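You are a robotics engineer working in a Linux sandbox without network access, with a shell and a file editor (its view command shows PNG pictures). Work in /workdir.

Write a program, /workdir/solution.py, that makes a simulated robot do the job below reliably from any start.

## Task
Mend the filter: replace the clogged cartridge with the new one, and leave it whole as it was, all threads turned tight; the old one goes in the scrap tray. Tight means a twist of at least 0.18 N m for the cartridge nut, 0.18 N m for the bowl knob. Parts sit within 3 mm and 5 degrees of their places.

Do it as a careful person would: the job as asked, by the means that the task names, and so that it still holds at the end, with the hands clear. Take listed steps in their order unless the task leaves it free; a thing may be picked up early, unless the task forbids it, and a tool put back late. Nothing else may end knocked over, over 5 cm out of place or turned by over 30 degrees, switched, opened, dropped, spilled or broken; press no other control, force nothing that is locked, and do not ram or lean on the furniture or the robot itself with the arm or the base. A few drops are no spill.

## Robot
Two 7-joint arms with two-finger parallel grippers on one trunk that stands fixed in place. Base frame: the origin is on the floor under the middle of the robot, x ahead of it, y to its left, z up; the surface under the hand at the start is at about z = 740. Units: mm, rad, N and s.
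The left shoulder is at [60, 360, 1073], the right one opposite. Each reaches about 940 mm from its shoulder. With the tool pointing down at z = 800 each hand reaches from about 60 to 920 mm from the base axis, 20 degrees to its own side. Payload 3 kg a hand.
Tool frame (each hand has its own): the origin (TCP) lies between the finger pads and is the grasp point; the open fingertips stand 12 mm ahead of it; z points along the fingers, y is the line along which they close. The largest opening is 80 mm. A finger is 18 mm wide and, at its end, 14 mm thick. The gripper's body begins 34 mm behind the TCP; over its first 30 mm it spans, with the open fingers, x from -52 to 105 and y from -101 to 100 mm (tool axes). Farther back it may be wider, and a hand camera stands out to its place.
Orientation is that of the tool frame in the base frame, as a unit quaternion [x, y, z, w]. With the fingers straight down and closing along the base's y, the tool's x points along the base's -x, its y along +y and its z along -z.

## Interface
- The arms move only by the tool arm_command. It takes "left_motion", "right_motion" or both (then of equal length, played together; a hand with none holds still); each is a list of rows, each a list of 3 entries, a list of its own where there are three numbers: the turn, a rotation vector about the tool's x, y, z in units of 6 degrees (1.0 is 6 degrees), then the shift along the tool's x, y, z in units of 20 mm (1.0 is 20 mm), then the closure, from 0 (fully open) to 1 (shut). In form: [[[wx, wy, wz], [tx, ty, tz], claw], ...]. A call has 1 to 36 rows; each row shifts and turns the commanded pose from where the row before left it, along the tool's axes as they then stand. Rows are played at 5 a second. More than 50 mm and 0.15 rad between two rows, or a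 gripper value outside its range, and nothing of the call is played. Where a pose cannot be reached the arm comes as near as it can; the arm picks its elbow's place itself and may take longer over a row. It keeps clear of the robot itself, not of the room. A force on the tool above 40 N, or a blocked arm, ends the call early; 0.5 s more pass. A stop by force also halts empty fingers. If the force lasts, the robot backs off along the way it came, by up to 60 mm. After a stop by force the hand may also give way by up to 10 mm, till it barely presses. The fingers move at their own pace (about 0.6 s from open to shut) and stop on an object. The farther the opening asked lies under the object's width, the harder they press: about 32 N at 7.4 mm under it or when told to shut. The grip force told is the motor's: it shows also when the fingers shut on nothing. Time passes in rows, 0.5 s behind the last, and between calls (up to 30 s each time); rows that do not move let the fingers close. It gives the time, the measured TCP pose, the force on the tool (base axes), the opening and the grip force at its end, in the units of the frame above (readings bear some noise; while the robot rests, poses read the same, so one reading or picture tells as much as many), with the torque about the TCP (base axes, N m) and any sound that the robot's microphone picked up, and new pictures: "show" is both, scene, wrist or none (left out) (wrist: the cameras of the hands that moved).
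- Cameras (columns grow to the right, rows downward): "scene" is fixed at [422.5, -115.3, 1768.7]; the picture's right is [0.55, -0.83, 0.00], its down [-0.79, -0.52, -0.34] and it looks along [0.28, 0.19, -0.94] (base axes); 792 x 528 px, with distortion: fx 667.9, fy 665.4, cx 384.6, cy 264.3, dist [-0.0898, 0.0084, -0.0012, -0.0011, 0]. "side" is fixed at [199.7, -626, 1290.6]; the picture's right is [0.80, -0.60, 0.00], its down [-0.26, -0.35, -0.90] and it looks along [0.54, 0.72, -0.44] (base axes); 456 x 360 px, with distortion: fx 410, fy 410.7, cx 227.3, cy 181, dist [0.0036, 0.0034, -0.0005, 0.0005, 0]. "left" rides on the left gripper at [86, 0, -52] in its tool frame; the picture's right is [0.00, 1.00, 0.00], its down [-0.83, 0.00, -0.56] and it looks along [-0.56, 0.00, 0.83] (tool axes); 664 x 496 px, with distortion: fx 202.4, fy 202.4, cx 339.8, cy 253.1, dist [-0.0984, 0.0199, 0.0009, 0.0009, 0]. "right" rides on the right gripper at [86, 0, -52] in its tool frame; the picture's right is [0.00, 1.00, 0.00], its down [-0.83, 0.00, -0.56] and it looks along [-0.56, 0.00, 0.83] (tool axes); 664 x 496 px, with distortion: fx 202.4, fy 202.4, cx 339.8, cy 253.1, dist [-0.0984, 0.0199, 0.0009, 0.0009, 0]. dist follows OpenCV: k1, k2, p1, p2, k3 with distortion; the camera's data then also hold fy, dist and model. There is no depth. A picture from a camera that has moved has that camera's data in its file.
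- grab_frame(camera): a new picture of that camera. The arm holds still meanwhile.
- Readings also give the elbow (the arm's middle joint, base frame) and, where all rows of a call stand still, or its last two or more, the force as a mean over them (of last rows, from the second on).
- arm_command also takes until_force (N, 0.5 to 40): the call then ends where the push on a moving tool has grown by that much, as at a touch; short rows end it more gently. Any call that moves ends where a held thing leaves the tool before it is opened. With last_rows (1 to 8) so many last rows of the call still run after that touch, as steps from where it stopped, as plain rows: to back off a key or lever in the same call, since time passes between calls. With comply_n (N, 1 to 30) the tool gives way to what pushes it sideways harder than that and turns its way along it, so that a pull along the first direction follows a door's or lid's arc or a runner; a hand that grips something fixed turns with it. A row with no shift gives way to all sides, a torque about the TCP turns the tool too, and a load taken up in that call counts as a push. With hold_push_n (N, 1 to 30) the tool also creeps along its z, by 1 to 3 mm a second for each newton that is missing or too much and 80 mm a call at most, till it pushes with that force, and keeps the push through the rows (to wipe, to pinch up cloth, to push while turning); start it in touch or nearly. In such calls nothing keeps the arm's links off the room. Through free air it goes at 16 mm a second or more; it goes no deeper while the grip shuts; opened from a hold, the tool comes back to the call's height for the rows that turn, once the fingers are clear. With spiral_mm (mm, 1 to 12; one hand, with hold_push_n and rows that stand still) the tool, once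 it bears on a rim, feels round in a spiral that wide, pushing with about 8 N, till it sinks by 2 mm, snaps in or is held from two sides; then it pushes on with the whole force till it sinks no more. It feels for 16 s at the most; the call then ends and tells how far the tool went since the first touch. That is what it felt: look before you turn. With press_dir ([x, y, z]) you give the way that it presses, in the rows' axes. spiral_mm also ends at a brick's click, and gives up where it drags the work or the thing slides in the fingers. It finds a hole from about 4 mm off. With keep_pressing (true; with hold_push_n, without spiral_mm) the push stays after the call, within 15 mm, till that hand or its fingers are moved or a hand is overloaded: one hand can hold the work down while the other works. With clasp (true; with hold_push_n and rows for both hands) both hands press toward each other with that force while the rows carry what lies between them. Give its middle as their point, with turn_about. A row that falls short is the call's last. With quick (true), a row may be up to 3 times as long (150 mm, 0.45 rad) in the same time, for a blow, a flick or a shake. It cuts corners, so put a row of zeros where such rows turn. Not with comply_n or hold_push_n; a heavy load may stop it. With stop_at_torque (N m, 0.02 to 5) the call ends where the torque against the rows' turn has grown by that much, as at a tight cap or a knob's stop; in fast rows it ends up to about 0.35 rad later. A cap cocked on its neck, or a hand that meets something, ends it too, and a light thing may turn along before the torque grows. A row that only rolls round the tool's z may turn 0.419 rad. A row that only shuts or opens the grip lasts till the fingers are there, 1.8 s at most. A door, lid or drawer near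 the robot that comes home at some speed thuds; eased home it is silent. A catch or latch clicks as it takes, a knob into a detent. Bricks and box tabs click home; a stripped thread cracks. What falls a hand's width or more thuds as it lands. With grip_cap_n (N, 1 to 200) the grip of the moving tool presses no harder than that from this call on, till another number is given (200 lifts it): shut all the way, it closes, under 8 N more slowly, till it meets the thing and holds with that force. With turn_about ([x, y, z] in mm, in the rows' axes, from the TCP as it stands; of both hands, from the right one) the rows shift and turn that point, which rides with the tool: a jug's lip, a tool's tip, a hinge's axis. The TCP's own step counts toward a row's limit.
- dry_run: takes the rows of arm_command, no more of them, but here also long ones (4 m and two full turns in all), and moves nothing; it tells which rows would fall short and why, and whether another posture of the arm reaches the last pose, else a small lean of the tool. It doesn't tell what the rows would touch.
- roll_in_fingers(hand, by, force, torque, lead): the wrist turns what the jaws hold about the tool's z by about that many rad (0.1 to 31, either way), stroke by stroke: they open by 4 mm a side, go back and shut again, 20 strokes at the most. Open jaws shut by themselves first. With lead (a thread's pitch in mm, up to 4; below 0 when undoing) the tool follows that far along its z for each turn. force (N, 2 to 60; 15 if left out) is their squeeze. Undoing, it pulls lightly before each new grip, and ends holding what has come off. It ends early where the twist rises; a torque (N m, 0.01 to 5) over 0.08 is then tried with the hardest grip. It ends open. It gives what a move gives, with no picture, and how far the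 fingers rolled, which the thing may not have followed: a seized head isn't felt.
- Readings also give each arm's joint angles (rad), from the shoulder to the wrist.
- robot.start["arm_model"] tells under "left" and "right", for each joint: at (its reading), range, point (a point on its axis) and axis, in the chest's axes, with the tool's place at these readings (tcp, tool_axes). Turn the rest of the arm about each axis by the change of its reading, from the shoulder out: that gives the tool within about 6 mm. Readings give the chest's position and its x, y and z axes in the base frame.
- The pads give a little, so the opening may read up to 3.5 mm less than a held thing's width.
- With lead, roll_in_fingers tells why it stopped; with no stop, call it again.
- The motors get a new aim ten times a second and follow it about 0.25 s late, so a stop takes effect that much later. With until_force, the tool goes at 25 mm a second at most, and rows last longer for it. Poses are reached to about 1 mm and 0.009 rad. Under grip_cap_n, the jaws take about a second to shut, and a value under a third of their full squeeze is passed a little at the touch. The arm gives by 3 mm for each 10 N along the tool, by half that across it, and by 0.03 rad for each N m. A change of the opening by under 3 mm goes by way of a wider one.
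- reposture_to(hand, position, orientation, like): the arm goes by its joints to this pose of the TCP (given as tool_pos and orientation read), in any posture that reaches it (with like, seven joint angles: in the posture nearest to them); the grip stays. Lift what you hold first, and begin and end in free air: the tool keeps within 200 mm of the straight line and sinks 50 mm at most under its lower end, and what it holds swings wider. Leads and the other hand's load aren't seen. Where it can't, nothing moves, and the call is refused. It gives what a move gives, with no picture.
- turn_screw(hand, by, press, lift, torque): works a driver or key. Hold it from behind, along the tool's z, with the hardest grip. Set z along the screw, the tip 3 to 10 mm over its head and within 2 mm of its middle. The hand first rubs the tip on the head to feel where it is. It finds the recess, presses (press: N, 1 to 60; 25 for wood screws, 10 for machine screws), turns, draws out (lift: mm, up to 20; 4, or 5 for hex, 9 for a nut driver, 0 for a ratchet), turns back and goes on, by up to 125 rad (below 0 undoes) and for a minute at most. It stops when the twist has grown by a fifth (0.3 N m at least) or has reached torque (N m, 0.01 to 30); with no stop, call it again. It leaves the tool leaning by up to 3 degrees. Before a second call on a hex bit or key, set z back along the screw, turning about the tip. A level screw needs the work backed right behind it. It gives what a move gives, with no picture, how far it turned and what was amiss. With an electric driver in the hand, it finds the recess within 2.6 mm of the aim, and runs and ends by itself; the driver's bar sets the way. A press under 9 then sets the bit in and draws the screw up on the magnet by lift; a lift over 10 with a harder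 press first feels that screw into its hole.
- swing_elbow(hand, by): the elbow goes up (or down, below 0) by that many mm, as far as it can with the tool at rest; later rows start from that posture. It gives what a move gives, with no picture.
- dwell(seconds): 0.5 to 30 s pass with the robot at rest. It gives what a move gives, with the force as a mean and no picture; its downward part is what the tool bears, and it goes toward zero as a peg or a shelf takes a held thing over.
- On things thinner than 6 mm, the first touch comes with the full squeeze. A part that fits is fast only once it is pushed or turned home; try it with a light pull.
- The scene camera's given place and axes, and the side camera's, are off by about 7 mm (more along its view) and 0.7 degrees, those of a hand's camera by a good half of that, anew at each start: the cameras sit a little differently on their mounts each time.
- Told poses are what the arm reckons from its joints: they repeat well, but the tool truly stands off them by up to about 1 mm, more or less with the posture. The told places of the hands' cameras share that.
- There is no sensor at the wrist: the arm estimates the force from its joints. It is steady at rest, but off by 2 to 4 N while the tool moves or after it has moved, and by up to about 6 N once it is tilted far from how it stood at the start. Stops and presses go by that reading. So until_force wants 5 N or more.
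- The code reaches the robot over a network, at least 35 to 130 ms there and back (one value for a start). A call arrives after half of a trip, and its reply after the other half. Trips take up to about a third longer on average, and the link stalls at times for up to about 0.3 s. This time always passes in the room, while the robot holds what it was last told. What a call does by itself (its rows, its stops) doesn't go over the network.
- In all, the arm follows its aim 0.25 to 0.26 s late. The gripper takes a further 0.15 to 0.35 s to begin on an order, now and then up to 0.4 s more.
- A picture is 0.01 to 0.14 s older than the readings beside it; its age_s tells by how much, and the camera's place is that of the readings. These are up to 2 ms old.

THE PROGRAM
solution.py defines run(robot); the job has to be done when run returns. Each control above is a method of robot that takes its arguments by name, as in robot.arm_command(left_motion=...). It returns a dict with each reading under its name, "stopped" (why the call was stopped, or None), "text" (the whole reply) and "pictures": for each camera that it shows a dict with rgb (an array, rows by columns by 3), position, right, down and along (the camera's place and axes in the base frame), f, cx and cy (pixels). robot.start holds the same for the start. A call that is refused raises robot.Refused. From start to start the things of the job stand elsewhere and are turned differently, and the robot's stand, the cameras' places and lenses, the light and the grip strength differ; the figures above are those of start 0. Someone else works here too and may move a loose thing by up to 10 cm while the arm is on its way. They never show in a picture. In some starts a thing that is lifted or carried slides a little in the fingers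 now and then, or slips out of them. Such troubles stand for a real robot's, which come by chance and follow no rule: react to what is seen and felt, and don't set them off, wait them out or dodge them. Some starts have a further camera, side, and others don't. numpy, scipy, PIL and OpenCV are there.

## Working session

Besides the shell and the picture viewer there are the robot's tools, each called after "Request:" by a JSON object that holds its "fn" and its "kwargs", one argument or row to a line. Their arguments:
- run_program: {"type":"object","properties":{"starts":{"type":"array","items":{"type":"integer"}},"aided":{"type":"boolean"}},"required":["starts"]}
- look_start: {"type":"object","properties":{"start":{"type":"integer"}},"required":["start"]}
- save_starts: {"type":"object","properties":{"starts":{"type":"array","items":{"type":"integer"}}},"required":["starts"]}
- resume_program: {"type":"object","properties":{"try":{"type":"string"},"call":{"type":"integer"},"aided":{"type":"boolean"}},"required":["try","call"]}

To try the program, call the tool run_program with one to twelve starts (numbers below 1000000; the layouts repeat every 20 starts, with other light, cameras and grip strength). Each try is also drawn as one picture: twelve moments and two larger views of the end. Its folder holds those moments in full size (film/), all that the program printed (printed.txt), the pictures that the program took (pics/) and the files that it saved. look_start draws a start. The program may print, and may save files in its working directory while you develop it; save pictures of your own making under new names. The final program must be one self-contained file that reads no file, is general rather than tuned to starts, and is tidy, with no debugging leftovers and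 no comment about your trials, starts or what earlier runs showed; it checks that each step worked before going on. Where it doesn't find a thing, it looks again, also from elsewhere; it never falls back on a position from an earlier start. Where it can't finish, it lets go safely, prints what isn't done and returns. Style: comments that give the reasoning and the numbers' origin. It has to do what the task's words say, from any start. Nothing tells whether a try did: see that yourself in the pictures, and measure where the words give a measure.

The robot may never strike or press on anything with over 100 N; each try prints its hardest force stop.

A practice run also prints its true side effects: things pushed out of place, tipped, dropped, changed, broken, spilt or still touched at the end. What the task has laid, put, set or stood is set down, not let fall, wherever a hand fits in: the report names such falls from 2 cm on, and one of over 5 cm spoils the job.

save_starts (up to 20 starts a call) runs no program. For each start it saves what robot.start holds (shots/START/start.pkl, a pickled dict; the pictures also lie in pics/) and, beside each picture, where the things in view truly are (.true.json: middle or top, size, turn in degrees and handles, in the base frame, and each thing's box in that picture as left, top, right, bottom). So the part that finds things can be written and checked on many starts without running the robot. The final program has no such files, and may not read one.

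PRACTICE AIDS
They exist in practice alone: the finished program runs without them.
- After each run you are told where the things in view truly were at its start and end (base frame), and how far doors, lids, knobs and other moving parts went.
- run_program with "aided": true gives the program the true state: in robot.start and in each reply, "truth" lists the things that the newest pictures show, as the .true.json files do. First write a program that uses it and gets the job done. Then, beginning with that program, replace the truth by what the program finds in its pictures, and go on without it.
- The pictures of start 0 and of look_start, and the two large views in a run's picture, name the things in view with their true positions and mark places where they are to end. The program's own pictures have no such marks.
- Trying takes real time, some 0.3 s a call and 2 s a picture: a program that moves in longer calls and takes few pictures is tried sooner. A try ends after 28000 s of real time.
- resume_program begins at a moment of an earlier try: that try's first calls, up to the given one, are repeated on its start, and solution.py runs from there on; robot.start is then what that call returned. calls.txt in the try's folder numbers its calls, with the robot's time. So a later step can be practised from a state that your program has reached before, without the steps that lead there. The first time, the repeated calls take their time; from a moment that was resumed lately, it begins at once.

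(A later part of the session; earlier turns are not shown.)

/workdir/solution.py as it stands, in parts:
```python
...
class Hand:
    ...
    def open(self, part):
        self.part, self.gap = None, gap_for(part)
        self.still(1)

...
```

Request:
{"fn": "run_program", "kwargs": {
  "starts": [5000,5001,5002,5003,5004,5005,5006,5007,5008,5009,5010,5011],
  "aided": false
}}

```text
start 5000: the program ran to its end; ended at 1529 s after 538 calls; force stops 0; side effects: none; picture: runs/029_start5000/film.png
truly, at the start (base frame, mm): new cartridge middle [702.0, 299.0, 766.0], turned 88.0 degrees; filter bowl middle [700.0, 20.0, 818.0], turned -90.0 degrees; cartridge nut middle [700.0, 20.0, 830.0], turned -90.0 degrees; bowl knob middle [700.0, 20.0, 879.0], turned -90.0 degrees; clogged cartridge middle [700.0, 20.0, 796.0], turned -90.0 degrees; scrap tray top [705.0, -260.0, 744.0], turned -90.0 degrees; scrap tray middle [705.0, -260.0, 757.0], turned -90.0 degrees
truly, at the end (base frame, mm): new cartridge middle [700.0, 21.0, 796.0], turned 68.0 degrees; filter bowl middle [701.0, 21.0, 818.0], turned -103.0 degrees; cartridge nut middle [700.0, 20.0, 830.0], turned -157.0 degrees; bowl knob middle [700.0, 20.0, 879.0], turned -122.0 degrees; clogged cartridge middle [705.0, -257.0, 770.0], turned -111.0 degrees; scrap tray top [705.0, -260.0, 744.0], turned -90.0 degrees
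Trouble: the cartridge nut has slipped out of the fingers
Trouble: the cartridge nut has slipped out of the fingers
Trouble: the cartridge nut has slipped out of the fingers
Trouble: the filter bowl has slipped out of the fingers
Trouble: the filter bowl has slipped out of the fingers
Done: the filter is whole and tight, and the clogged cartridge is in the tray.

start 5001: the program ran to its end; ended at 1141 s after 322 calls; force stops 0; side effects: none; picture: runs/029_start5001/film.png
truly, at the start (base frame, mm): new cartridge middle [595.0, 28.0, 766.0], turned -88.0 degrees; filter bowl middle [650.0, -80.0, 818.0], turned -90.0 degrees; cartridge nut middle [650.0, -80.0, 830.0], turned -90.0 degrees; bowl knob middle [650.0, -80.0, 879.0], turned -90.0 degrees; clogged cartridge middle [650.0, -80.0, 796.0], turned -90.0 degrees; scrap tray top [655.0, -360.0, 744.0], turned -90.0 degrees; scrap tray middle [655.0, -360.0, 757.0], turned -90.0 degrees
truly, at the end (base frame, mm): new cartridge middle [650.0, -79.0, 796.0], turned -93.0 degrees; filter bowl middle [651.0, -80.0, 818.0], turned -84.0 degrees; cartridge nut middle [650.0, -80.0, 830.0], turned -120.0 degrees; bowl knob middle [650.0, -80.0, 879.0], turned -127.0 degrees; clogged cartridge middle [655.0, -358.0, 770.0], turned -115.0 degrees; scrap tray top [655.0, -360.0, 744.0], turned -90.0 degrees; scrap tray middle [655.0, -360.0, 757.0], turned -90.0 degrees
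Trouble: the filter bowl is not where it stood
Done: the filter is whole and tight, and the clogged cartridge is in the tray.

start 5002: the program ran to its end; ended at 1130 s after 289 calls; force stops 0; side effects: none; picture: runs/029_start5002/film.png
truly, at the start (base frame, mm): new cartridge middle [699.0, 123.0, 766.0], turned -84.0 degrees; filter bowl middle [650.0, -80.0, 818.0], turned -90.0 degrees; cartridge nut middle [650.0, -80.0, 830.0], turned -90.0 degrees; bowl knob middle [650.0, -80.0, 879.0], turned -90.0 degrees; clogged cartridge middle [650.0, -80.0, 796.0], turned -90.0 degrees; scrap tray top [655.0, -360.0, 744.0], turned -90.0 degrees; scrap tray middle [655.0, -360.0, 757.0], turned -90.0 degrees
truly, at the end (base frame, mm): new cartridge middle [650.0, -79.0, 796.0], turned -90.0 degrees; filter bowl middle [649.0, -80.0, 818.0], turned -100.0 degrees; cartridge nut middle [650.0, -80.0, 830.0], turned -124.0 degrees; bowl knob middle [650.0, -80.0, 879.0], turned -123.0 degrees; clogged cartridge middle [657.0, -356.0, 770.0], turned -118.0 degrees; scrap tray top [655.0, -360.0, 744.0], turned -90.0 degrees; scrap tray middle [655.0, -360.0, 757.0], turned -90.0 degrees
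Done: the filter is whole and tight, and the clogged cartridge is in the tray.

start 5003: the program ran to its end; ended at 1204 s after 332 calls; force stops 0; side effects: none; picture: runs/029_start5003/film.png
truly, at the start (base frame, mm): new cartridge middle [677.0, 25.0, 766.0], turned 155.0 degrees; filter bowl middle [650.0, -80.0, 818.0], turned -90.0 degrees; cartridge nut middle [650.0, -80.0, 830.0], turned -90.0 degrees; bowl knob middle [650.0, -80.0, 879.0], turned -90.0 degrees; clogged cartridge middle [650.0, -80.0, 796.0], turned -90.0 degrees; scrap tray top [655.0, -360.0, 744.0], turned -90.0 degrees; scrap tray middle [655.0, -360.0, 757.0], turned -90.0 degrees
truly, at the end (base frame, mm): new cartridge middle [650.0, -79.0, 796.0], turned 67.0 degrees; filter bowl middle [651.0, -80.0, 818.0], turned -93.0 degrees; cartridge nut middle [650.0, -80.0, 830.0], turned -127.0 degrees; bowl knob middle [650.0, -80.0, 879.0], turned -129.0 degrees; clogged cartridge middle [653.0, -359.0, 770.0], turned -115.0 degrees; scrap tray top [655.0, -360.0, 744.0], turned -90.0 degrees; scrap tray middle [655.0, -360.0, 757.0], turned -90.0 degrees
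Trouble: the filter bowl has slipped out of the fingers
Done: the filter is whole and tight, and the clogged cartridge is in the tray.

start 5004: the program ran to its end; ended at 1116 s after 290 calls; force stops 0; side effects: none; picture: runs/029_start5004/film.png
truly, at the start (base frame, mm): new cartridge middle [587.0, 195.0, 766.0], turned -139.0 degrees; filter bowl middle [600.0, -30.0, 818.0], turned -90.0 degrees; cartridge nut middle [600.0, -30.0, 830.0], turned -90.0 degrees; bowl knob middle [600.0, -30.0, 879.0], turned -90.0 degrees; clogged cartridge middle [600.0, -30.0, 796.0], turned -90.0 degrees; scrap tray top [605.0, -310.0, 744.0], turned -90.0 degrees; scrap tray middle [605.0, -310.0, 757.0], turned -90.0 degrees
truly, at the end (base frame, mm): new cartridge middle [600.0, -29.0, 796.0], turned -166.0 degrees; filter bowl middle [600.0, -29.0, 818.0], turned -91.0 degrees; cartridge nut middle [600.0, -30.0, 830.0], turned -114.0 degrees; bowl knob middle [600.0, -30.0, 879.0], turned -126.0 degrees; clogged cartridge middle [605.0, -307.0, 770.0], turned -116.0 degrees; scrap tray top [605.0, -310.0, 744.0], turned -90.0 degrees; scrap tray middle [605.0, -310.0, 757.0], turned -90.0 degrees
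Done: the filter is whole and tight, and the clogged cartridge is in the tray.

start 5005: the program ran to its end; ended at 1216 s after 314 calls; force stops 0; side effects: none; picture: runs/029_start5005/film.png
truly, at the start (base frame, mm): new cartridge middle [649.0, 105.0, 766.0], turned -140.0 degrees; filter bowl middle [700.0, -80.0, 818.0], turned -90.0 degrees; cartridge nut middle [700.0, -80.0, 830.0], turned -90.0 degrees; bowl knob middle [700.0, -80.0, 879.0], turned -90.0 degrees; clogged cartridge middle [700.0, -80.0, 796.0], turned -90.0 degrees; scrap tray top [705.0, -360.0, 744.0], turned -90.0 degrees; scrap tray middle [705.0, -360.0, 757.0], turned -90.0 degrees
truly, at the end (base frame, mm): new cartridge middle [699.0, -80.0, 796.0], turned -180.0 degrees; filter bowl middle [700.0, -80.0, 818.0], turned -94.0 degrees; cartridge nut middle [700.0, -80.0, 830.0], turned 55.0 degrees; bowl knob middle [700.0, -80.0, 879.0], turned -133.0 degrees; clogged cartridge middle [705.0, -356.0, 770.0], turned -117.0 degrees; scrap tray top [705.0, -360.0, 744.0], turned -90.0 degrees
Trouble: the new cartridge has slipped out of the fingers
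Done: the filter is whole and tight, and the clogged cartridge is in the tray.

start 5006: the program ran to its end; ended at 1229 s after 321 calls; force stops 0; side effects: none; picture: runs/029_start5006/film.png
truly, at the start (base frame, mm): new cartridge middle [820.0, 230.0, 766.0], turned -99.0 degrees; filter bowl middle [750.0, 20.0, 818.0], turned -90.0 degrees; cartridge nut middle [750.0, 20.0, 830.0], turned -90.0 degrees; bowl knob middle [750.0, 20.0, 879.0], turned -90.0 degrees; clogged cartridge middle [750.0, 20.0, 796.0], turned -90.0 degrees; scrap tray top [755.0, -260.0, 744.0], turned -90.0 degrees; scrap tray middle [755.0, -260.0, 757.0], turned -90.0 degrees
truly, at the end (base frame, mm): new cartridge middle [750.0, 21.0, 796.0], turned -102.0 degrees; filter bowl middle [751.0, 20.0, 818.0], turned -91.0 degrees; cartridge nut middle [750.0, 20.0, 830.0], turned 113.0 degrees; bowl knob middle [750.0, 20.0, 879.0], turned -115.0 degrees; clogged cartridge middle [756.0, -258.0, 770.0], turned -111.0 degrees; scrap tray top [755.0, -260.0, 744.0], turned -90.0 degrees
Done: the filter is whole and tight, and the clogged cartridge is in the tray.

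start 5007: the program ran to its end; ended at 1175 s after 477 calls; force stops 0; side effects: none; picture: runs/029_start5007/film.png
truly, at the start (base frame, mm): new cartridge middle [763.0, 67.0, 766.0], turned -159.0 degrees; filter bowl middle [700.0, -80.0, 818.0], turned -90.0 degrees; cartridge nut middle [700.0, -80.0, 830.0], turned -90.0 degrees; bowl knob middle [700.0, -80.0, 879.0], turned -90.0 degrees; clogged cartridge middle [700.0, -80.0, 796.0], turned -90.0 degrees; scrap tray top [705.0, -360.0, 744.0], turned -90.0 degrees; scrap tray middle [705.0, -360.0, 757.0], turned -90.0 degrees
truly, at the end (base frame, mm): new cartridge middle [699.0, -80.0, 796.0], turned -133.0 degrees; filter bowl middle [700.0, -79.0, 818.0], turned -90.0 degrees; cartridge nut middle [700.0, -80.0, 830.0], turned -100.0 degrees; bowl knob middle [700.0, -80.0, 879.0], turned -119.0 degrees; clogged cartridge middle [707.0, -358.0, 770.0], turned -114.0 degrees; scrap tray top [705.0, -360.0, 744.0], turned -90.0 degrees
Trouble: the cartridge nut is not where it stood
Done: the filter is whole and tight, and the clogged cartridge is in the tray.

start 5008: the program ran to its end; ended at 1369 s after 386 calls; force stops 0; side effects: none; picture: runs/029_start5008/film.png
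truly, at the start (base frame, mm): new cartridge middle [698.0, 47.0, 766.0], turned -52.0 degrees; filter bowl middle [750.0, -80.0, 818.0], turned -90.0 degrees; cartridge nut middle [750.0, -80.0, 830.0], turned -90.0 degrees; bowl knob middle [750.0, -80.0, 879.0], turned -90.0 degrees; clogged cartridge middle [750.0, -80.0, 796.0], turned -90.0 degrees; scrap tray top [755.0, -360.0, 744.0], turned -90.0 degrees; scrap tray middle [755.0, -360.0, 757.0], turned -90.0 degrees
truly, at the end (base frame, mm): new cartridge middle [750.0, -79.0, 796.0], turned -52.0 degrees; filter bowl middle [750.0, -80.0, 818.0], turned -69.0 degrees; cartridge nut middle [750.0, -80.0, 830.0], turned -70.0 degrees; bowl knob middle [750.0, -80.0, 879.0], turned -124.0 degrees; clogged cartridge middle [755.0, -357.0, 770.0], turned -126.0 degrees; scrap tray top [755.0, -360.0, 744.0], turned -90.0 degrees
Trouble: the clogged cartridge has slipped out of the fingers
Trouble: the clogged cartridge has slipped out of the fingers
Trouble: the filter bowl has slipped out of the fingers
Done: the filter is whole and tight, and the clogged cartridge is in the tray.

start 5009: the program ran to its end; ended at 1274 s after 393 calls; force stops 0; side effects: none; picture: runs/029_start5009/film.png
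truly, at the start (base frame, mm): new cartridge middle [515.0, 290.0, 766.0], turned -89.0 degrees; filter bowl middle [550.0, 70.0, 818.0], turned -90.0 degrees; cartridge nut middle [550.0, 70.0, 830.0], turned -90.0 degrees; bowl knob middle [550.0, 70.0, 879.0], turned -90.0 degrees; clogged cartridge middle [550.0, 70.0, 796.0], turned -90.0 degrees; scrap tray top [555.0, -210.0, 744.0], turned -90.0 degrees; scrap tray middle [555.0, -210.0, 757.0], turned -90.0 degrees
truly, at the end (base frame, mm): new cartridge middle [550.0, 69.0, 796.0], turned -116.0 degrees; filter bowl middle [550.0, 71.0, 818.0], turned -90.0 degrees; cartridge nut middle [550.0, 70.0, 830.0], turned -8.0 degrees; bowl knob middle [550.0, 70.0, 879.0], turned -122.0 degrees; clogged cartridge middle [554.0, -209.0, 770.0], turned -114.0 degrees; scrap tray top [555.0, -210.0, 744.0], turned -90.0 degrees; scrap tray middle [555.0, -210.0, 757.0], turned -90.0 degrees
Trouble: the cartridge nut has slipped out of the fingers
Trouble: the new cartridge has slipped out of the fingers
Done: the filter is whole and tight, and the clogged cartridge is in the tray.

start 5010: the program ran to its end; ended at 1190 s after 344 calls; force stops 0; side effects: none; picture: runs/029_start5010/film.png
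truly, at the start (base frame, mm): new cartridge middle [595.0, 359.0, 766.0], turned 100.0 degrees; filter bowl middle [650.0, 20.0, 818.0], turned -90.0 degrees; cartridge nut middle [650.0, 20.0, 830.0], turned -90.0 degrees; bowl knob middle [650.0, 20.0, 879.0], turned -90.0 degrees; clogged cartridge middle [650.0, 20.0, 796.0], turned -90.0 degrees; scrap tray top [655.0, -260.0, 744.0], turned -90.0 degrees; scrap tray middle [655.0, -260.0, 757.0], turned -90.0 degrees; filter leaflet middle [903.0, -62.0, 873.0], turned -79.0 degrees
truly, at the end (base frame, mm): new cartridge middle [650.0, 21.0, 796.0], turned 72.0 degrees; filter bowl middle [650.0, 21.0, 818.0], turned -90.0 degrees; cartridge nut middle [650.0, 20.0, 830.0], turned 68.0 degrees; bowl knob middle [650.0, 20.0, 879.0], turned -120.0 degrees; clogged cartridge middle [654.0, -257.0, 770.0], turned -111.0 degrees; scrap tray top [655.0, -260.0, 744.0], turned -90.0 degrees; scrap tray middle [655.0, -260.0, 757.0], turned -90.0 degrees
Trouble: the new cartridge is not where it stood
Done: the filter is whole and tight, and the clogged cartridge is in the tray.

start 5011: the program ran to its end; ended at 1349 s after 313 calls; force stops 0; side effects: none; picture: runs/029_start5011/film.png
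truly, at the start (base frame, mm): new cartridge middle [498.0, 187.0, 766.0], turned -42.0 degrees; filter bowl middle [600.0, 20.0, 818.0], turned -90.0 degrees; cartridge nut middle [600.0, 20.0, 830.0], turned -90.0 degrees; bowl knob middle [600.0, 20.0, 879.0], turned -90.0 degrees; clogged cartridge middle [600.0, 20.0, 796.0], turned -90.0 degrees; scrap tray top [605.0, -260.0, 744.0], turned -90.0 degrees; scrap tray middle [605.0, -260.0, 757.0], turned -90.0 degrees; filter leaflet middle [860.0, -26.0, 873.0], turned -78.0 degrees
truly, at the end (base frame, mm): new cartridge middle [600.0, 21.0, 796.0], turned -86.0 degrees; filter bowl middle [600.0, 19.0, 818.0], turned -89.0 degrees; cartridge nut middle [600.0, 20.0, 830.0], turned -45.0 degrees; bowl knob middle [600.0, 20.0, 879.0], turned -122.0 degrees; clogged cartridge middle [606.0, -258.0, 770.0], turned -115.0 degrees; scrap tray top [605.0, -260.0, 744.0], turned -90.0 degrees; scrap tray middle [605.0, -260.0, 757.0], turned -90.0 degrees
Done: the filter is whole and tight, and the clogged cartridge is in the tray.
```

View /workdir/runs/029_start5000/film.png

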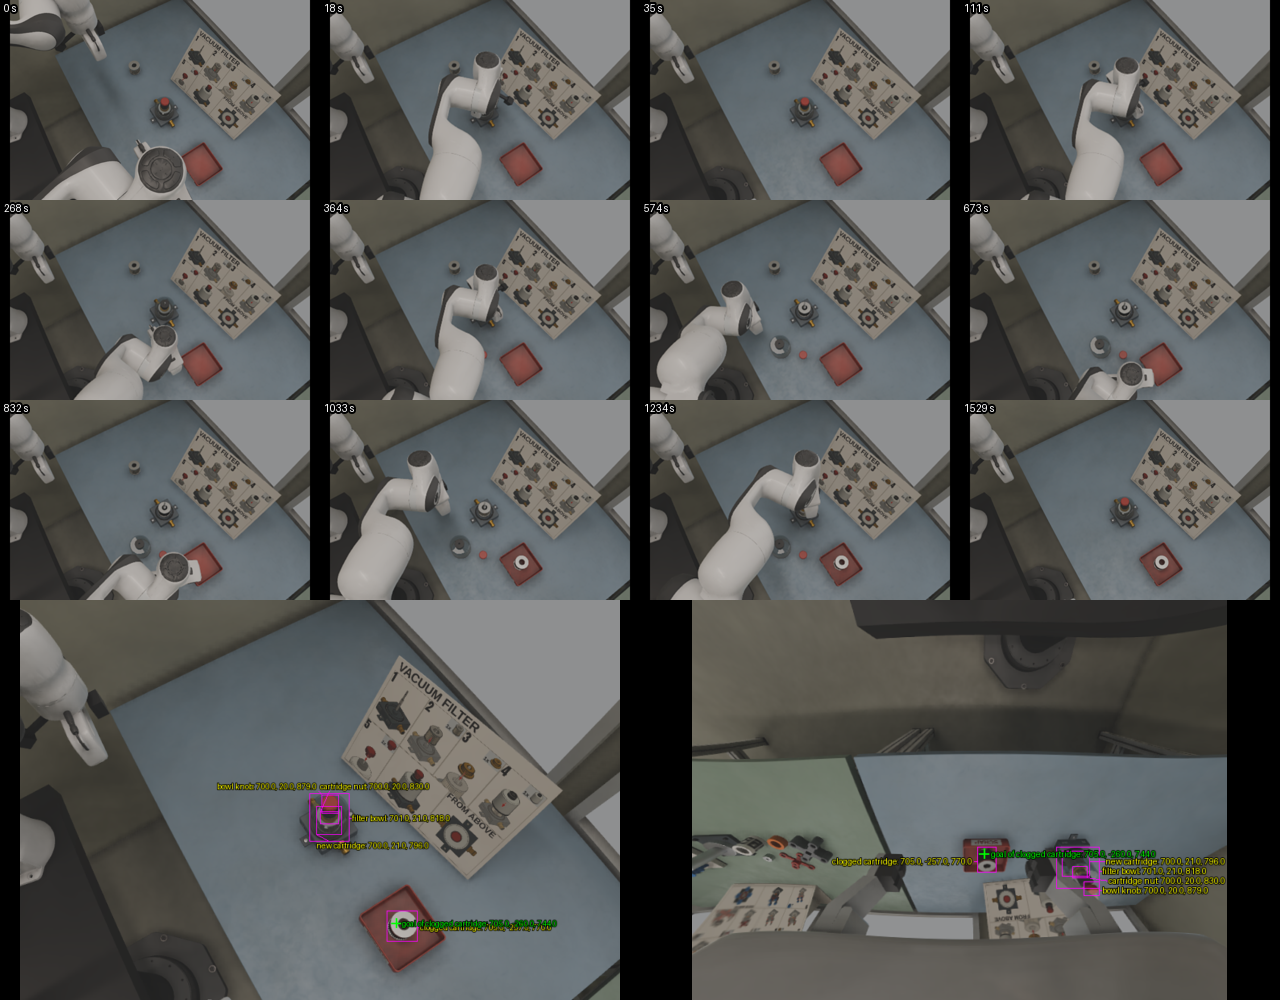

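Request:
{"fn": "run_program", "kwargs": {
  "starts": [5012,5013,5014,5015,5016,5017,5018,5019,5020,5021,5022,5023],
  "aided": false
}}

```text
start 5012: the program ran to its end; ended at 1096 s after 285 calls; force stops 0; side effects: none; picture: runs/030_start5012/film.png
truly, at the start (base frame, mm): new cartridge middle [649.0, 86.0, 766.0], turned 129.0 degrees; filter bowl middle [550.0, -30.0, 818.0], turned -90.0 degrees; cartridge nut middle [550.0, -30.0, 830.0], turned -90.0 degrees; bowl knob middle [550.0, -30.0, 879.0], turned -90.0 degrees; clogged cartridge middle [550.0, -30.0, 796.0], turned -90.0 degrees; scrap tray top [555.0, -310.0, 744.0], turned -90.0 degrees; scrap tray middle [555.0, -310.0, 757.0], turned -90.0 degrees
truly, at the end (base frame, mm): new cartridge middle [550.0, -29.0, 796.0], turned 126.0 degrees; filter bowl middle [550.0, -30.0, 818.0], turned -90.0 degrees; cartridge nut middle [550.0, -30.0, 830.0], turned 68.0 degrees; bowl knob middle [550.0, -30.0, 879.0], turned -121.0 degrees; clogged cartridge middle [553.0, -308.0, 770.0], turned -118.0 degrees; scrap tray top [555.0, -310.0, 744.0], turned -90.0 degrees; scrap tray middle [555.0, -310.0, 757.0], turned -90.0 degrees
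Done: the filter is whole and tight, and the clogged cartridge is in the tray.

start 5013: the program ran to its end; ended at 1179 s after 335 calls; force stops 0; side effects: none; picture: runs/030_start5013/film.png
truly, at the start (base frame, mm): new cartridge middle [462.0, -32.0, 766.0], turned 83.0 degrees; filter bowl middle [550.0, -80.0, 818.0], turned -90.0 degrees; cartridge nut middle [550.0, -80.0, 830.0], turned -90.0 degrees; bowl knob middle [550.0, -80.0, 879.0], turned -90.0 degrees; clogged cartridge middle [550.0, -80.0, 796.0], turned -90.0 degrees; scrap tray top [555.0, -360.0, 744.0], turned -90.0 degrees; scrap tray middle [555.0, -360.0, 757.0], turned -90.0 degrees; filter leaflet middle [844.0, -55.0, 873.0], turned -91.0 degrees
truly, at the end (base frame, mm): new cartridge middle [550.0, -79.0, 796.0], turned 91.0 degrees; filter bowl middle [551.0, -80.0, 818.0], turned -90.0 degrees; cartridge nut middle [550.0, -80.0, 830.0], turned -93.0 degrees; bowl knob middle [550.0, -80.0, 879.0], turned -120.0 degrees; clogged cartridge middle [555.0, -359.0, 770.0], turned -120.0 degrees; scrap tray top [555.0, -360.0, 744.0], turned -90.0 degrees; scrap tray middle [555.0, -360.0, 757.0], turned -90.0 degrees
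Trouble: the new cartridge has slipped out of the fingers
Done: the filter is whole and tight, and the clogged cartridge is in the tray.

start 5014: the program ran to its end; ended at 1174 s after 314 calls; force stops 0; side effects: none; picture: runs/030_start5014/film.png
truly, at the start (base frame, mm): new cartridge middle [688.0, 51.0, 766.0], turned -127.0 degrees; filter bowl middle [650.0, -80.0, 818.0], turned -90.0 degrees; cartridge nut middle [650.0, -80.0, 830.0], turned -90.0 degrees; bowl knob middle [650.0, -80.0, 879.0], turned -90.0 degrees; clogged cartridge middle [650.0, -80.0, 796.0], turned -90.0 degrees; scrap tray top [655.0, -360.0, 744.0], turned -90.0 degrees
truly, at the end (base frame, mm): new cartridge middle [650.0, -79.0, 796.0], turned -163.0 degrees; filter bowl middle [651.0, -79.0, 818.0], turned -90.0 degrees; cartridge nut middle [650.0, -80.0, 830.0], turned -38.0 degrees; bowl knob middle [650.0, -80.0, 879.0], turned -128.0 degrees; clogged cartridge middle [654.0, -358.0, 770.0], turned -116.0 degrees; scrap tray top [655.0, -360.0, 744.0], turned -90.0 degrees; scrap tray middle [655.0, -360.0, 757.0], turned -90.0 degrees
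Trouble: the cartridge nut has slipped out of the fingers
Done: the filter is whole and tight, and the clogged cartridge is in the tray.

start 5015: the program ran to its end; ended at 1212 s after 387 calls; force stops 0; side effects: none; picture: runs/030_start5015/film.png
truly, at the start (base frame, mm): new cartridge middle [455.0, 135.0, 766.0], turned -71.0 degrees; filter bowl middle [550.0, 20.0, 818.0], turned -90.0 degrees; cartridge nut middle [550.0, 20.0, 830.0], turned -90.0 degrees; bowl knob middle [550.0, 20.0, 879.0], turned -90.0 degrees; clogged cartridge middle [550.0, 20.0, 796.0], turned -90.0 degrees; scrap tray top [555.0, -260.0, 744.0], turned -90.0 degrees; scrap tray middle [555.0, -260.0, 757.0], turned -90.0 degrees; filter leaflet middle [891.0, 132.0, 873.0], turned -95.0 degrees
truly, at the end (base frame, mm): new cartridge middle [550.0, 21.0, 796.0], turned -41.0 degrees; filter bowl middle [549.0, 20.0, 818.0], turned -90.0 degrees; cartridge nut middle [550.0, 20.0, 830.0], turned -102.0 degrees; bowl knob middle [550.0, 20.0, 879.0], turned -119.0 degrees; clogged cartridge middle [555.0, -257.0, 770.0], turned -104.0 degrees; scrap tray top [555.0, -260.0, 744.0], turned -90.0 degrees; scrap tray middle [555.0, -260.0, 757.0], turned -90.0 degrees
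Trouble: the cartridge nut has slipped out of the fingers
Done: the filter is whole and tight, and the clogged cartridge is in the tray.

start 5016: the program ran to its end; ended at 1318 s after 341 calls; force stops 0; side effects: none; picture: runs/030_start5016/film.png
truly, at the start (base frame, mm): new cartridge middle [694.0, 176.0, 766.0], turned -62.0 degrees; filter bowl middle [750.0, -80.0, 818.0], turned -90.0 degrees; cartridge nut middle [750.0, -80.0, 830.0], turned -90.0 degrees; bowl knob middle [750.0, -80.0, 879.0], turned -90.0 degrees; clogged cartridge middle [750.0, -80.0, 796.0], turned -90.0 degrees; scrap tray top [755.0, -360.0, 744.0], turned -90.0 degrees
truly, at the end (base frame, mm): new cartridge middle [750.0, -79.0, 796.0], turned -74.0 degrees; filter bowl middle [751.0, -80.0, 818.0], turned -86.0 degrees; cartridge nut middle [750.0, -80.0, 830.0], turned 109.0 degrees; bowl knob middle [750.0, -80.0, 879.0], turned -135.0 degrees; clogged cartridge middle [756.0, -358.0, 770.0], turned -112.0 degrees; scrap tray top [755.0, -360.0, 744.0], turned -90.0 degrees
Trouble: the cartridge nut has slipped out of the fingers
Trouble: the cartridge nut has slipped out of the fingers
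Done: the filter is whole and tight, and the clogged cartridge is in the tray.

start 5017: the program ran to its end; ended at 1338 s after 438 calls; force stops 0; side effects: none; picture: runs/030_start5017/film.png
truly, at the start (base frame, mm): new cartridge middle [738.0, 131.0, 766.0], turned 106.0 degrees; filter bowl middle [700.0, 20.0, 818.0], turned -90.0 degrees; cartridge nut middle [700.0, 20.0, 830.0], turned -90.0 degrees; bowl knob middle [700.0, 20.0, 879.0], turned -90.0 degrees; clogged cartridge middle [700.0, 20.0, 796.0], turned -90.0 degrees; scrap tray top [705.0, -260.0, 744.0], turned -90.0 degrees
truly, at the end (base frame, mm): new cartridge middle [700.0, 21.0, 796.0], turned -175.0 degrees; filter bowl middle [699.0, 20.0, 818.0], turned -97.0 degrees; cartridge nut middle [700.0, 20.0, 830.0], turned -66.0 degrees; bowl knob middle [700.0, 20.0, 879.0], turned -123.0 degrees; clogged cartridge middle [706.0, -257.0, 770.0], turned -112.0 degrees; scrap tray top [705.0, -260.0, 744.0], turned -90.0 degrees
Trouble: the filter bowl has slipped out of the fingers
Trouble: the cartridge nut has slipped out of the fingers
Trouble: the new cartridge has slipped out of the fingers
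Done: the filter is whole and tight, and the clogged cartridge is in the tray.

start 5018: the program ran to its end; ended at 1320 s after 319 calls; force stops 0; side effects: none; picture: runs/030_start5018/film.png
truly, at the start (base frame, mm): new cartridge middle [551.0, 126.0, 766.0], turned 43.0 degrees; filter bowl middle [700.0, 70.0, 818.0], turned -90.0 degrees; cartridge nut middle [700.0, 70.0, 830.0], turned -90.0 degrees; bowl knob middle [700.0, 70.0, 879.0], turned -90.0 degrees; clogged cartridge middle [700.0, 70.0, 796.0], turned -90.0 degrees; scrap tray top [705.0, -210.0, 744.0], turned -90.0 degrees; scrap tray middle [705.0, -210.0, 757.0], turned -90.0 degrees
truly, at the end (base frame, mm): new cartridge middle [700.0, 71.0, 796.0], turned 38.0 degrees; filter bowl middle [700.0, 70.0, 818.0], turned -90.0 degrees; cartridge nut middle [700.0, 70.0, 830.0], turned -114.0 degrees; bowl knob middle [700.0, 70.0, 879.0], turned -124.0 degrees; clogged cartridge middle [703.0, -210.0, 770.0], turned -105.0 degrees; scrap tray top [705.0, -210.0, 744.0], turned -90.0 degrees
Trouble: the filter bowl is not where it stood
Done: the filter is whole and tight, and the clogged cartridge is in the tray.

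start 5019: the program ran to its end; ended at 1282 s after 366 calls; force stops 0; side effects: none; picture: runs/030_start5019/film.png
truly, at the start (base frame, mm): new cartridge middle [756.0, 216.0, 766.0], turned -157.0 degrees; filter bowl middle [700.0, 20.0, 818.0], turned -90.0 degrees; cartridge nut middle [700.0, 20.0, 830.0], turned -90.0 degrees; bowl knob middle [700.0, 20.0, 879.0], turned -90.0 degrees; clogged cartridge middle [700.0, 20.0, 796.0], turned -90.0 degrees; scrap tray top [705.0, -260.0, 744.0], turned -90.0 degrees; scrap tray middle [705.0, -260.0, 757.0], turned -90.0 degrees
truly, at the end (base frame, mm): new cartridge middle [700.0, 21.0, 796.0], turned -111.0 degrees; filter bowl middle [700.0, 21.0, 818.0], turned -90.0 degrees; cartridge nut middle [700.0, 20.0, 830.0], turned 60.0 degrees; bowl knob middle [700.0, 20.0, 879.0], turned -122.0 degrees; clogged cartridge middle [706.0, -256.0, 770.0], turned -112.0 degrees; scrap tray top [705.0, -260.0, 744.0], turned -90.0 degrees
Trouble: the new cartridge is not where it stood
Done: the filter is whole and tight, and the clogged cartridge is in the tray.

start 5020: the program ran to its end; ended at 1214 s after 334 calls; force stops 0; side effects: none; picture: runs/030_start5020/film.png
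truly, at the start (base frame, mm): new cartridge middle [702.0, 299.0, 766.0], turned 88.0 degrees; filter bowl middle [700.0, 20.0, 818.0], turned -90.0 degrees; cartridge nut middle [700.0, 20.0, 830.0], turned -90.0 degrees; bowl knob middle [700.0, 20.0, 879.0], turned -90.0 degrees; clogged cartridge middle [700.0, 20.0, 796.0], turned -90.0 degrees; scrap tray top [705.0, -260.0, 744.0], turned -90.0 degrees; scrap tray middle [705.0, -260.0, 757.0], turned -90.0 degrees
truly, at the end (base frame, mm): new cartridge middle [700.0, 21.0, 796.0], turned 90.0 degrees; filter bowl middle [701.0, 20.0, 818.0], turned -89.0 degrees; cartridge nut middle [700.0, 20.0, 830.0], turned 61.0 degrees; bowl knob middle [700.0, 20.0, 879.0], turned -127.0 degrees; clogged cartridge middle [703.0, -258.0, 770.0], turned -112.0 degrees; scrap tray top [705.0, -260.0, 744.0], turned -90.0 degrees
Trouble: the filter bowl is not where it stood
Done: the filter is whole and tight, and the clogged cartridge is in the tray.

start 5021: the program ran to its end; ended at 1293 s after 318 calls; force stops 0; side effects: none; picture: runs/030_start5021/film.png
truly, at the start (base frame, mm): new cartridge middle [595.0, 28.0, 766.0], turned -88.0 degrees; filter bowl middle [650.0, -80.0, 818.0], turned -90.0 degrees; cartridge nut middle [650.0, -80.0, 830.0], turned -90.0 degrees; bowl knob middle [650.0, -80.0, 879.0], turned -90.0 degrees; clogged cartridge middle [650.0, -80.0, 796.0], turned -90.0 degrees; scrap tray top [655.0, -360.0, 744.0], turned -90.0 degrees; scrap tray middle [655.0, -360.0, 757.0], turned -90.0 degrees
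truly, at the end (base frame, mm): new cartridge middle [650.0, -79.0, 796.0], turned -81.0 degrees; filter bowl middle [651.0, -80.0, 818.0], turned -90.0 degrees; cartridge nut middle [650.0, -80.0, 830.0], turned -126.0 degrees; bowl knob middle [650.0, -80.0, 879.0], turned -124.0 degrees; clogged cartridge middle [656.0, -358.0, 770.0], turned -115.0 degrees; scrap tray top [655.0, -360.0, 744.0], turned -90.0 degrees; scrap tray middle [655.0, -360.0, 757.0], turned -90.0 degrees
Done: the filter is whole and tight, and the clogged cartridge is in the tray.

start 5022: the program ran to its end; ended at 1220 s after 343 calls; force stops 0; side effects: none; picture: runs/030_start5022/film.png
truly, at the start (base frame, mm): new cartridge middle [699.0, 123.0, 766.0], turned -84.0 degrees; filter bowl middle [650.0, -80.0, 818.0], turned -90.0 degrees; cartridge nut middle [650.0, -80.0, 830.0], turned -90.0 degrees; bowl knob middle [650.0, -80.0, 879.0], turned -90.0 degrees; clogged cartridge middle [650.0, -80.0, 796.0], turned -90.0 degrees; scrap tray top [655.0, -360.0, 744.0], turned -90.0 degrees; scrap tray middle [655.0, -360.0, 757.0], turned -90.0 degrees
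truly, at the end (base frame, mm): new cartridge middle [650.0, -80.0, 796.0], turned -125.0 degrees; filter bowl middle [650.0, -80.0, 818.0], turned -90.0 degrees; cartridge nut middle [650.0, -80.0, 830.0], turned -124.0 degrees; bowl knob middle [650.0, -80.0, 879.0], turned -123.0 degrees; clogged cartridge middle [652.0, -359.0, 770.0], turned -116.0 degrees; scrap tray top [655.0, -360.0, 744.0], turned -90.0 degrees; scrap tray middle [655.0, -360.0, 757.0], turned -90.0 degrees
Trouble: the new cartridge has slipped out of the fingers
Done: the filter is whole and tight, and the clogged cartridge is in the tray.

start 5023: the program ran to its end; ended at 1387 s after 324 calls; force stops 0; side effects: none; picture: runs/030_start5023/film.png
truly, at the start (base frame, mm): new cartridge middle [677.0, 25.0, 766.0], turned 155.0 degrees; filter bowl middle [650.0, -80.0, 818.0], turned -90.0 degrees; cartridge nut middle [650.0, -80.0, 830.0], turned -90.0 degrees; bowl knob middle [650.0, -80.0, 879.0], turned -90.0 degrees; clogged cartridge middle [650.0, -80.0, 796.0], turned -90.0 degrees; scrap tray top [655.0, -360.0, 744.0], turned -90.0 degrees; scrap tray middle [655.0, -360.0, 757.0], turned -90.0 degrees
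truly, at the end (base frame, mm): new cartridge middle [650.0, -79.0, 796.0], turned 63.0 degrees; filter bowl middle [650.0, -80.0, 818.0], turned -90.0 degrees; cartridge nut middle [650.0, -80.0, 830.0], turned -124.0 degrees; bowl knob middle [650.0, -80.0, 879.0], turned -131.0 degrees; clogged cartridge middle [654.0, -358.0, 770.0], turned -115.0 degrees; scrap tray top [655.0, -360.0, 744.0], turned -90.0 degrees; scrap tray middle [655.0, -360.0, 757.0], turned -90.0 degrees
Done: the filter is whole and tight, and the clogged cartridge is in the tray.
```

```bash
cd /workdir; cmp solution.py runs/030_start5023/solution.py && cmp solution.py runs/029_start5000/solution.py && echo same; cat runs/0{29,30}_*/printed.txt | sed -E 's/the (filter bowl|new cartridge|cartridge nut|clogged cartridge|bowl knob) (has|is not)/X \2/' | sort | uniq -c; grep -l slipped runs/0{29,30}_*/printed.txt | wc -l; grep -n -E "open\(['\"]|pickle|json|truth|grip_cap|^\s*log\(" solution.py; python3 -c "
from PIL import Image; import glob
rs=sorted(glob.glob('runs/029_*')+glob.glob('runs/030_*'))
im=Image.new('RGB',(396*4,264*6))
for i,r in enumerate(rs): im.paste(Image.open(sorted(glob.glob(r+'/film/*.png'))[-1]).resize((396,264)),(396*(i%4),264*(i//4)))
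im.save('/tmp/m.png')"
```

```text
same
     24 Done: the filter is whole and tight, and the clogged cartridge is in the tray.
     21 Trouble: X has slipped out of the fingers
      6 Trouble: X is not where it stood
11
```

View /tmp/m.png

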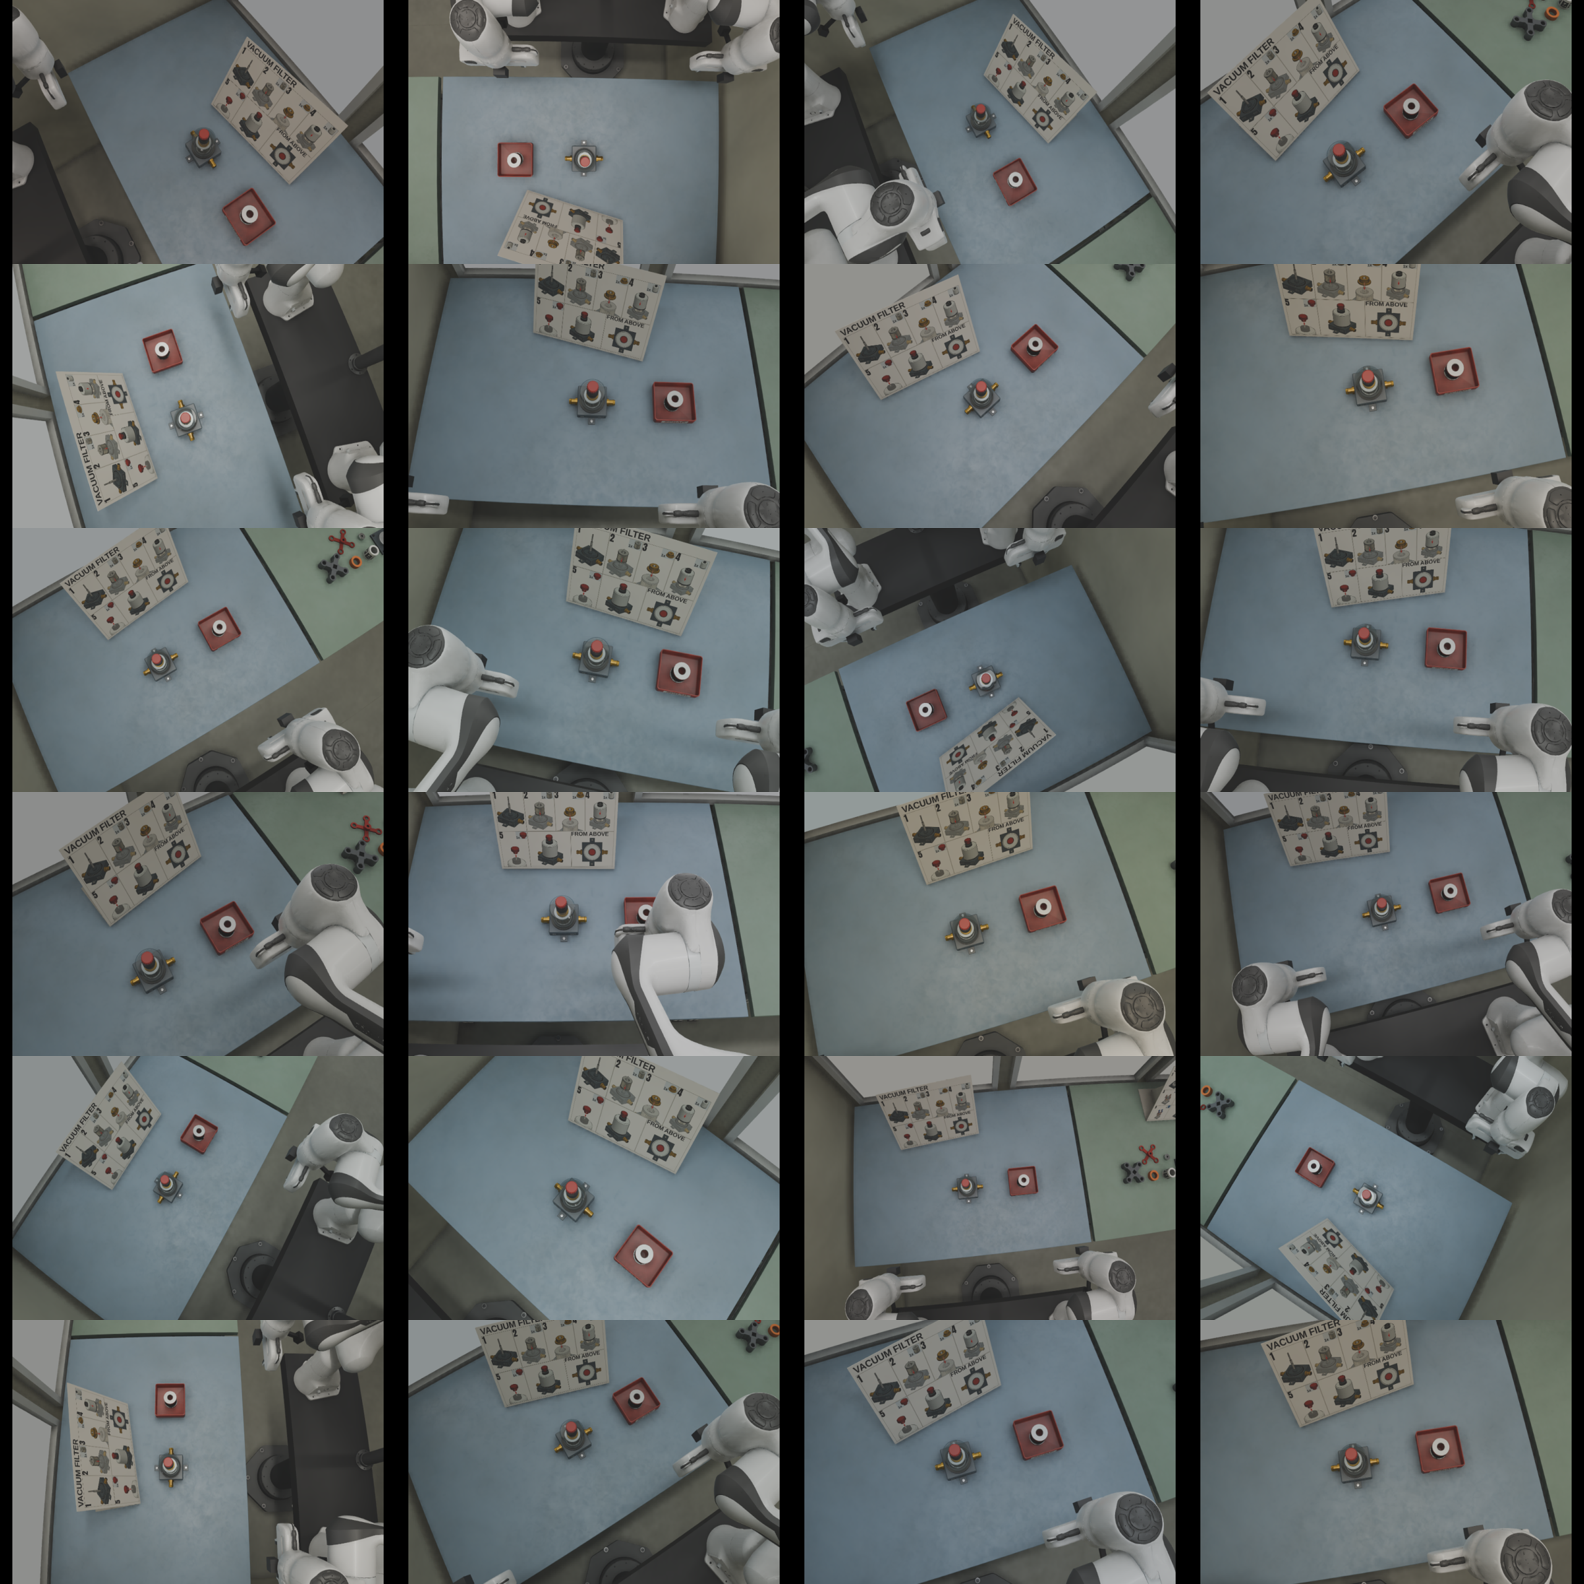

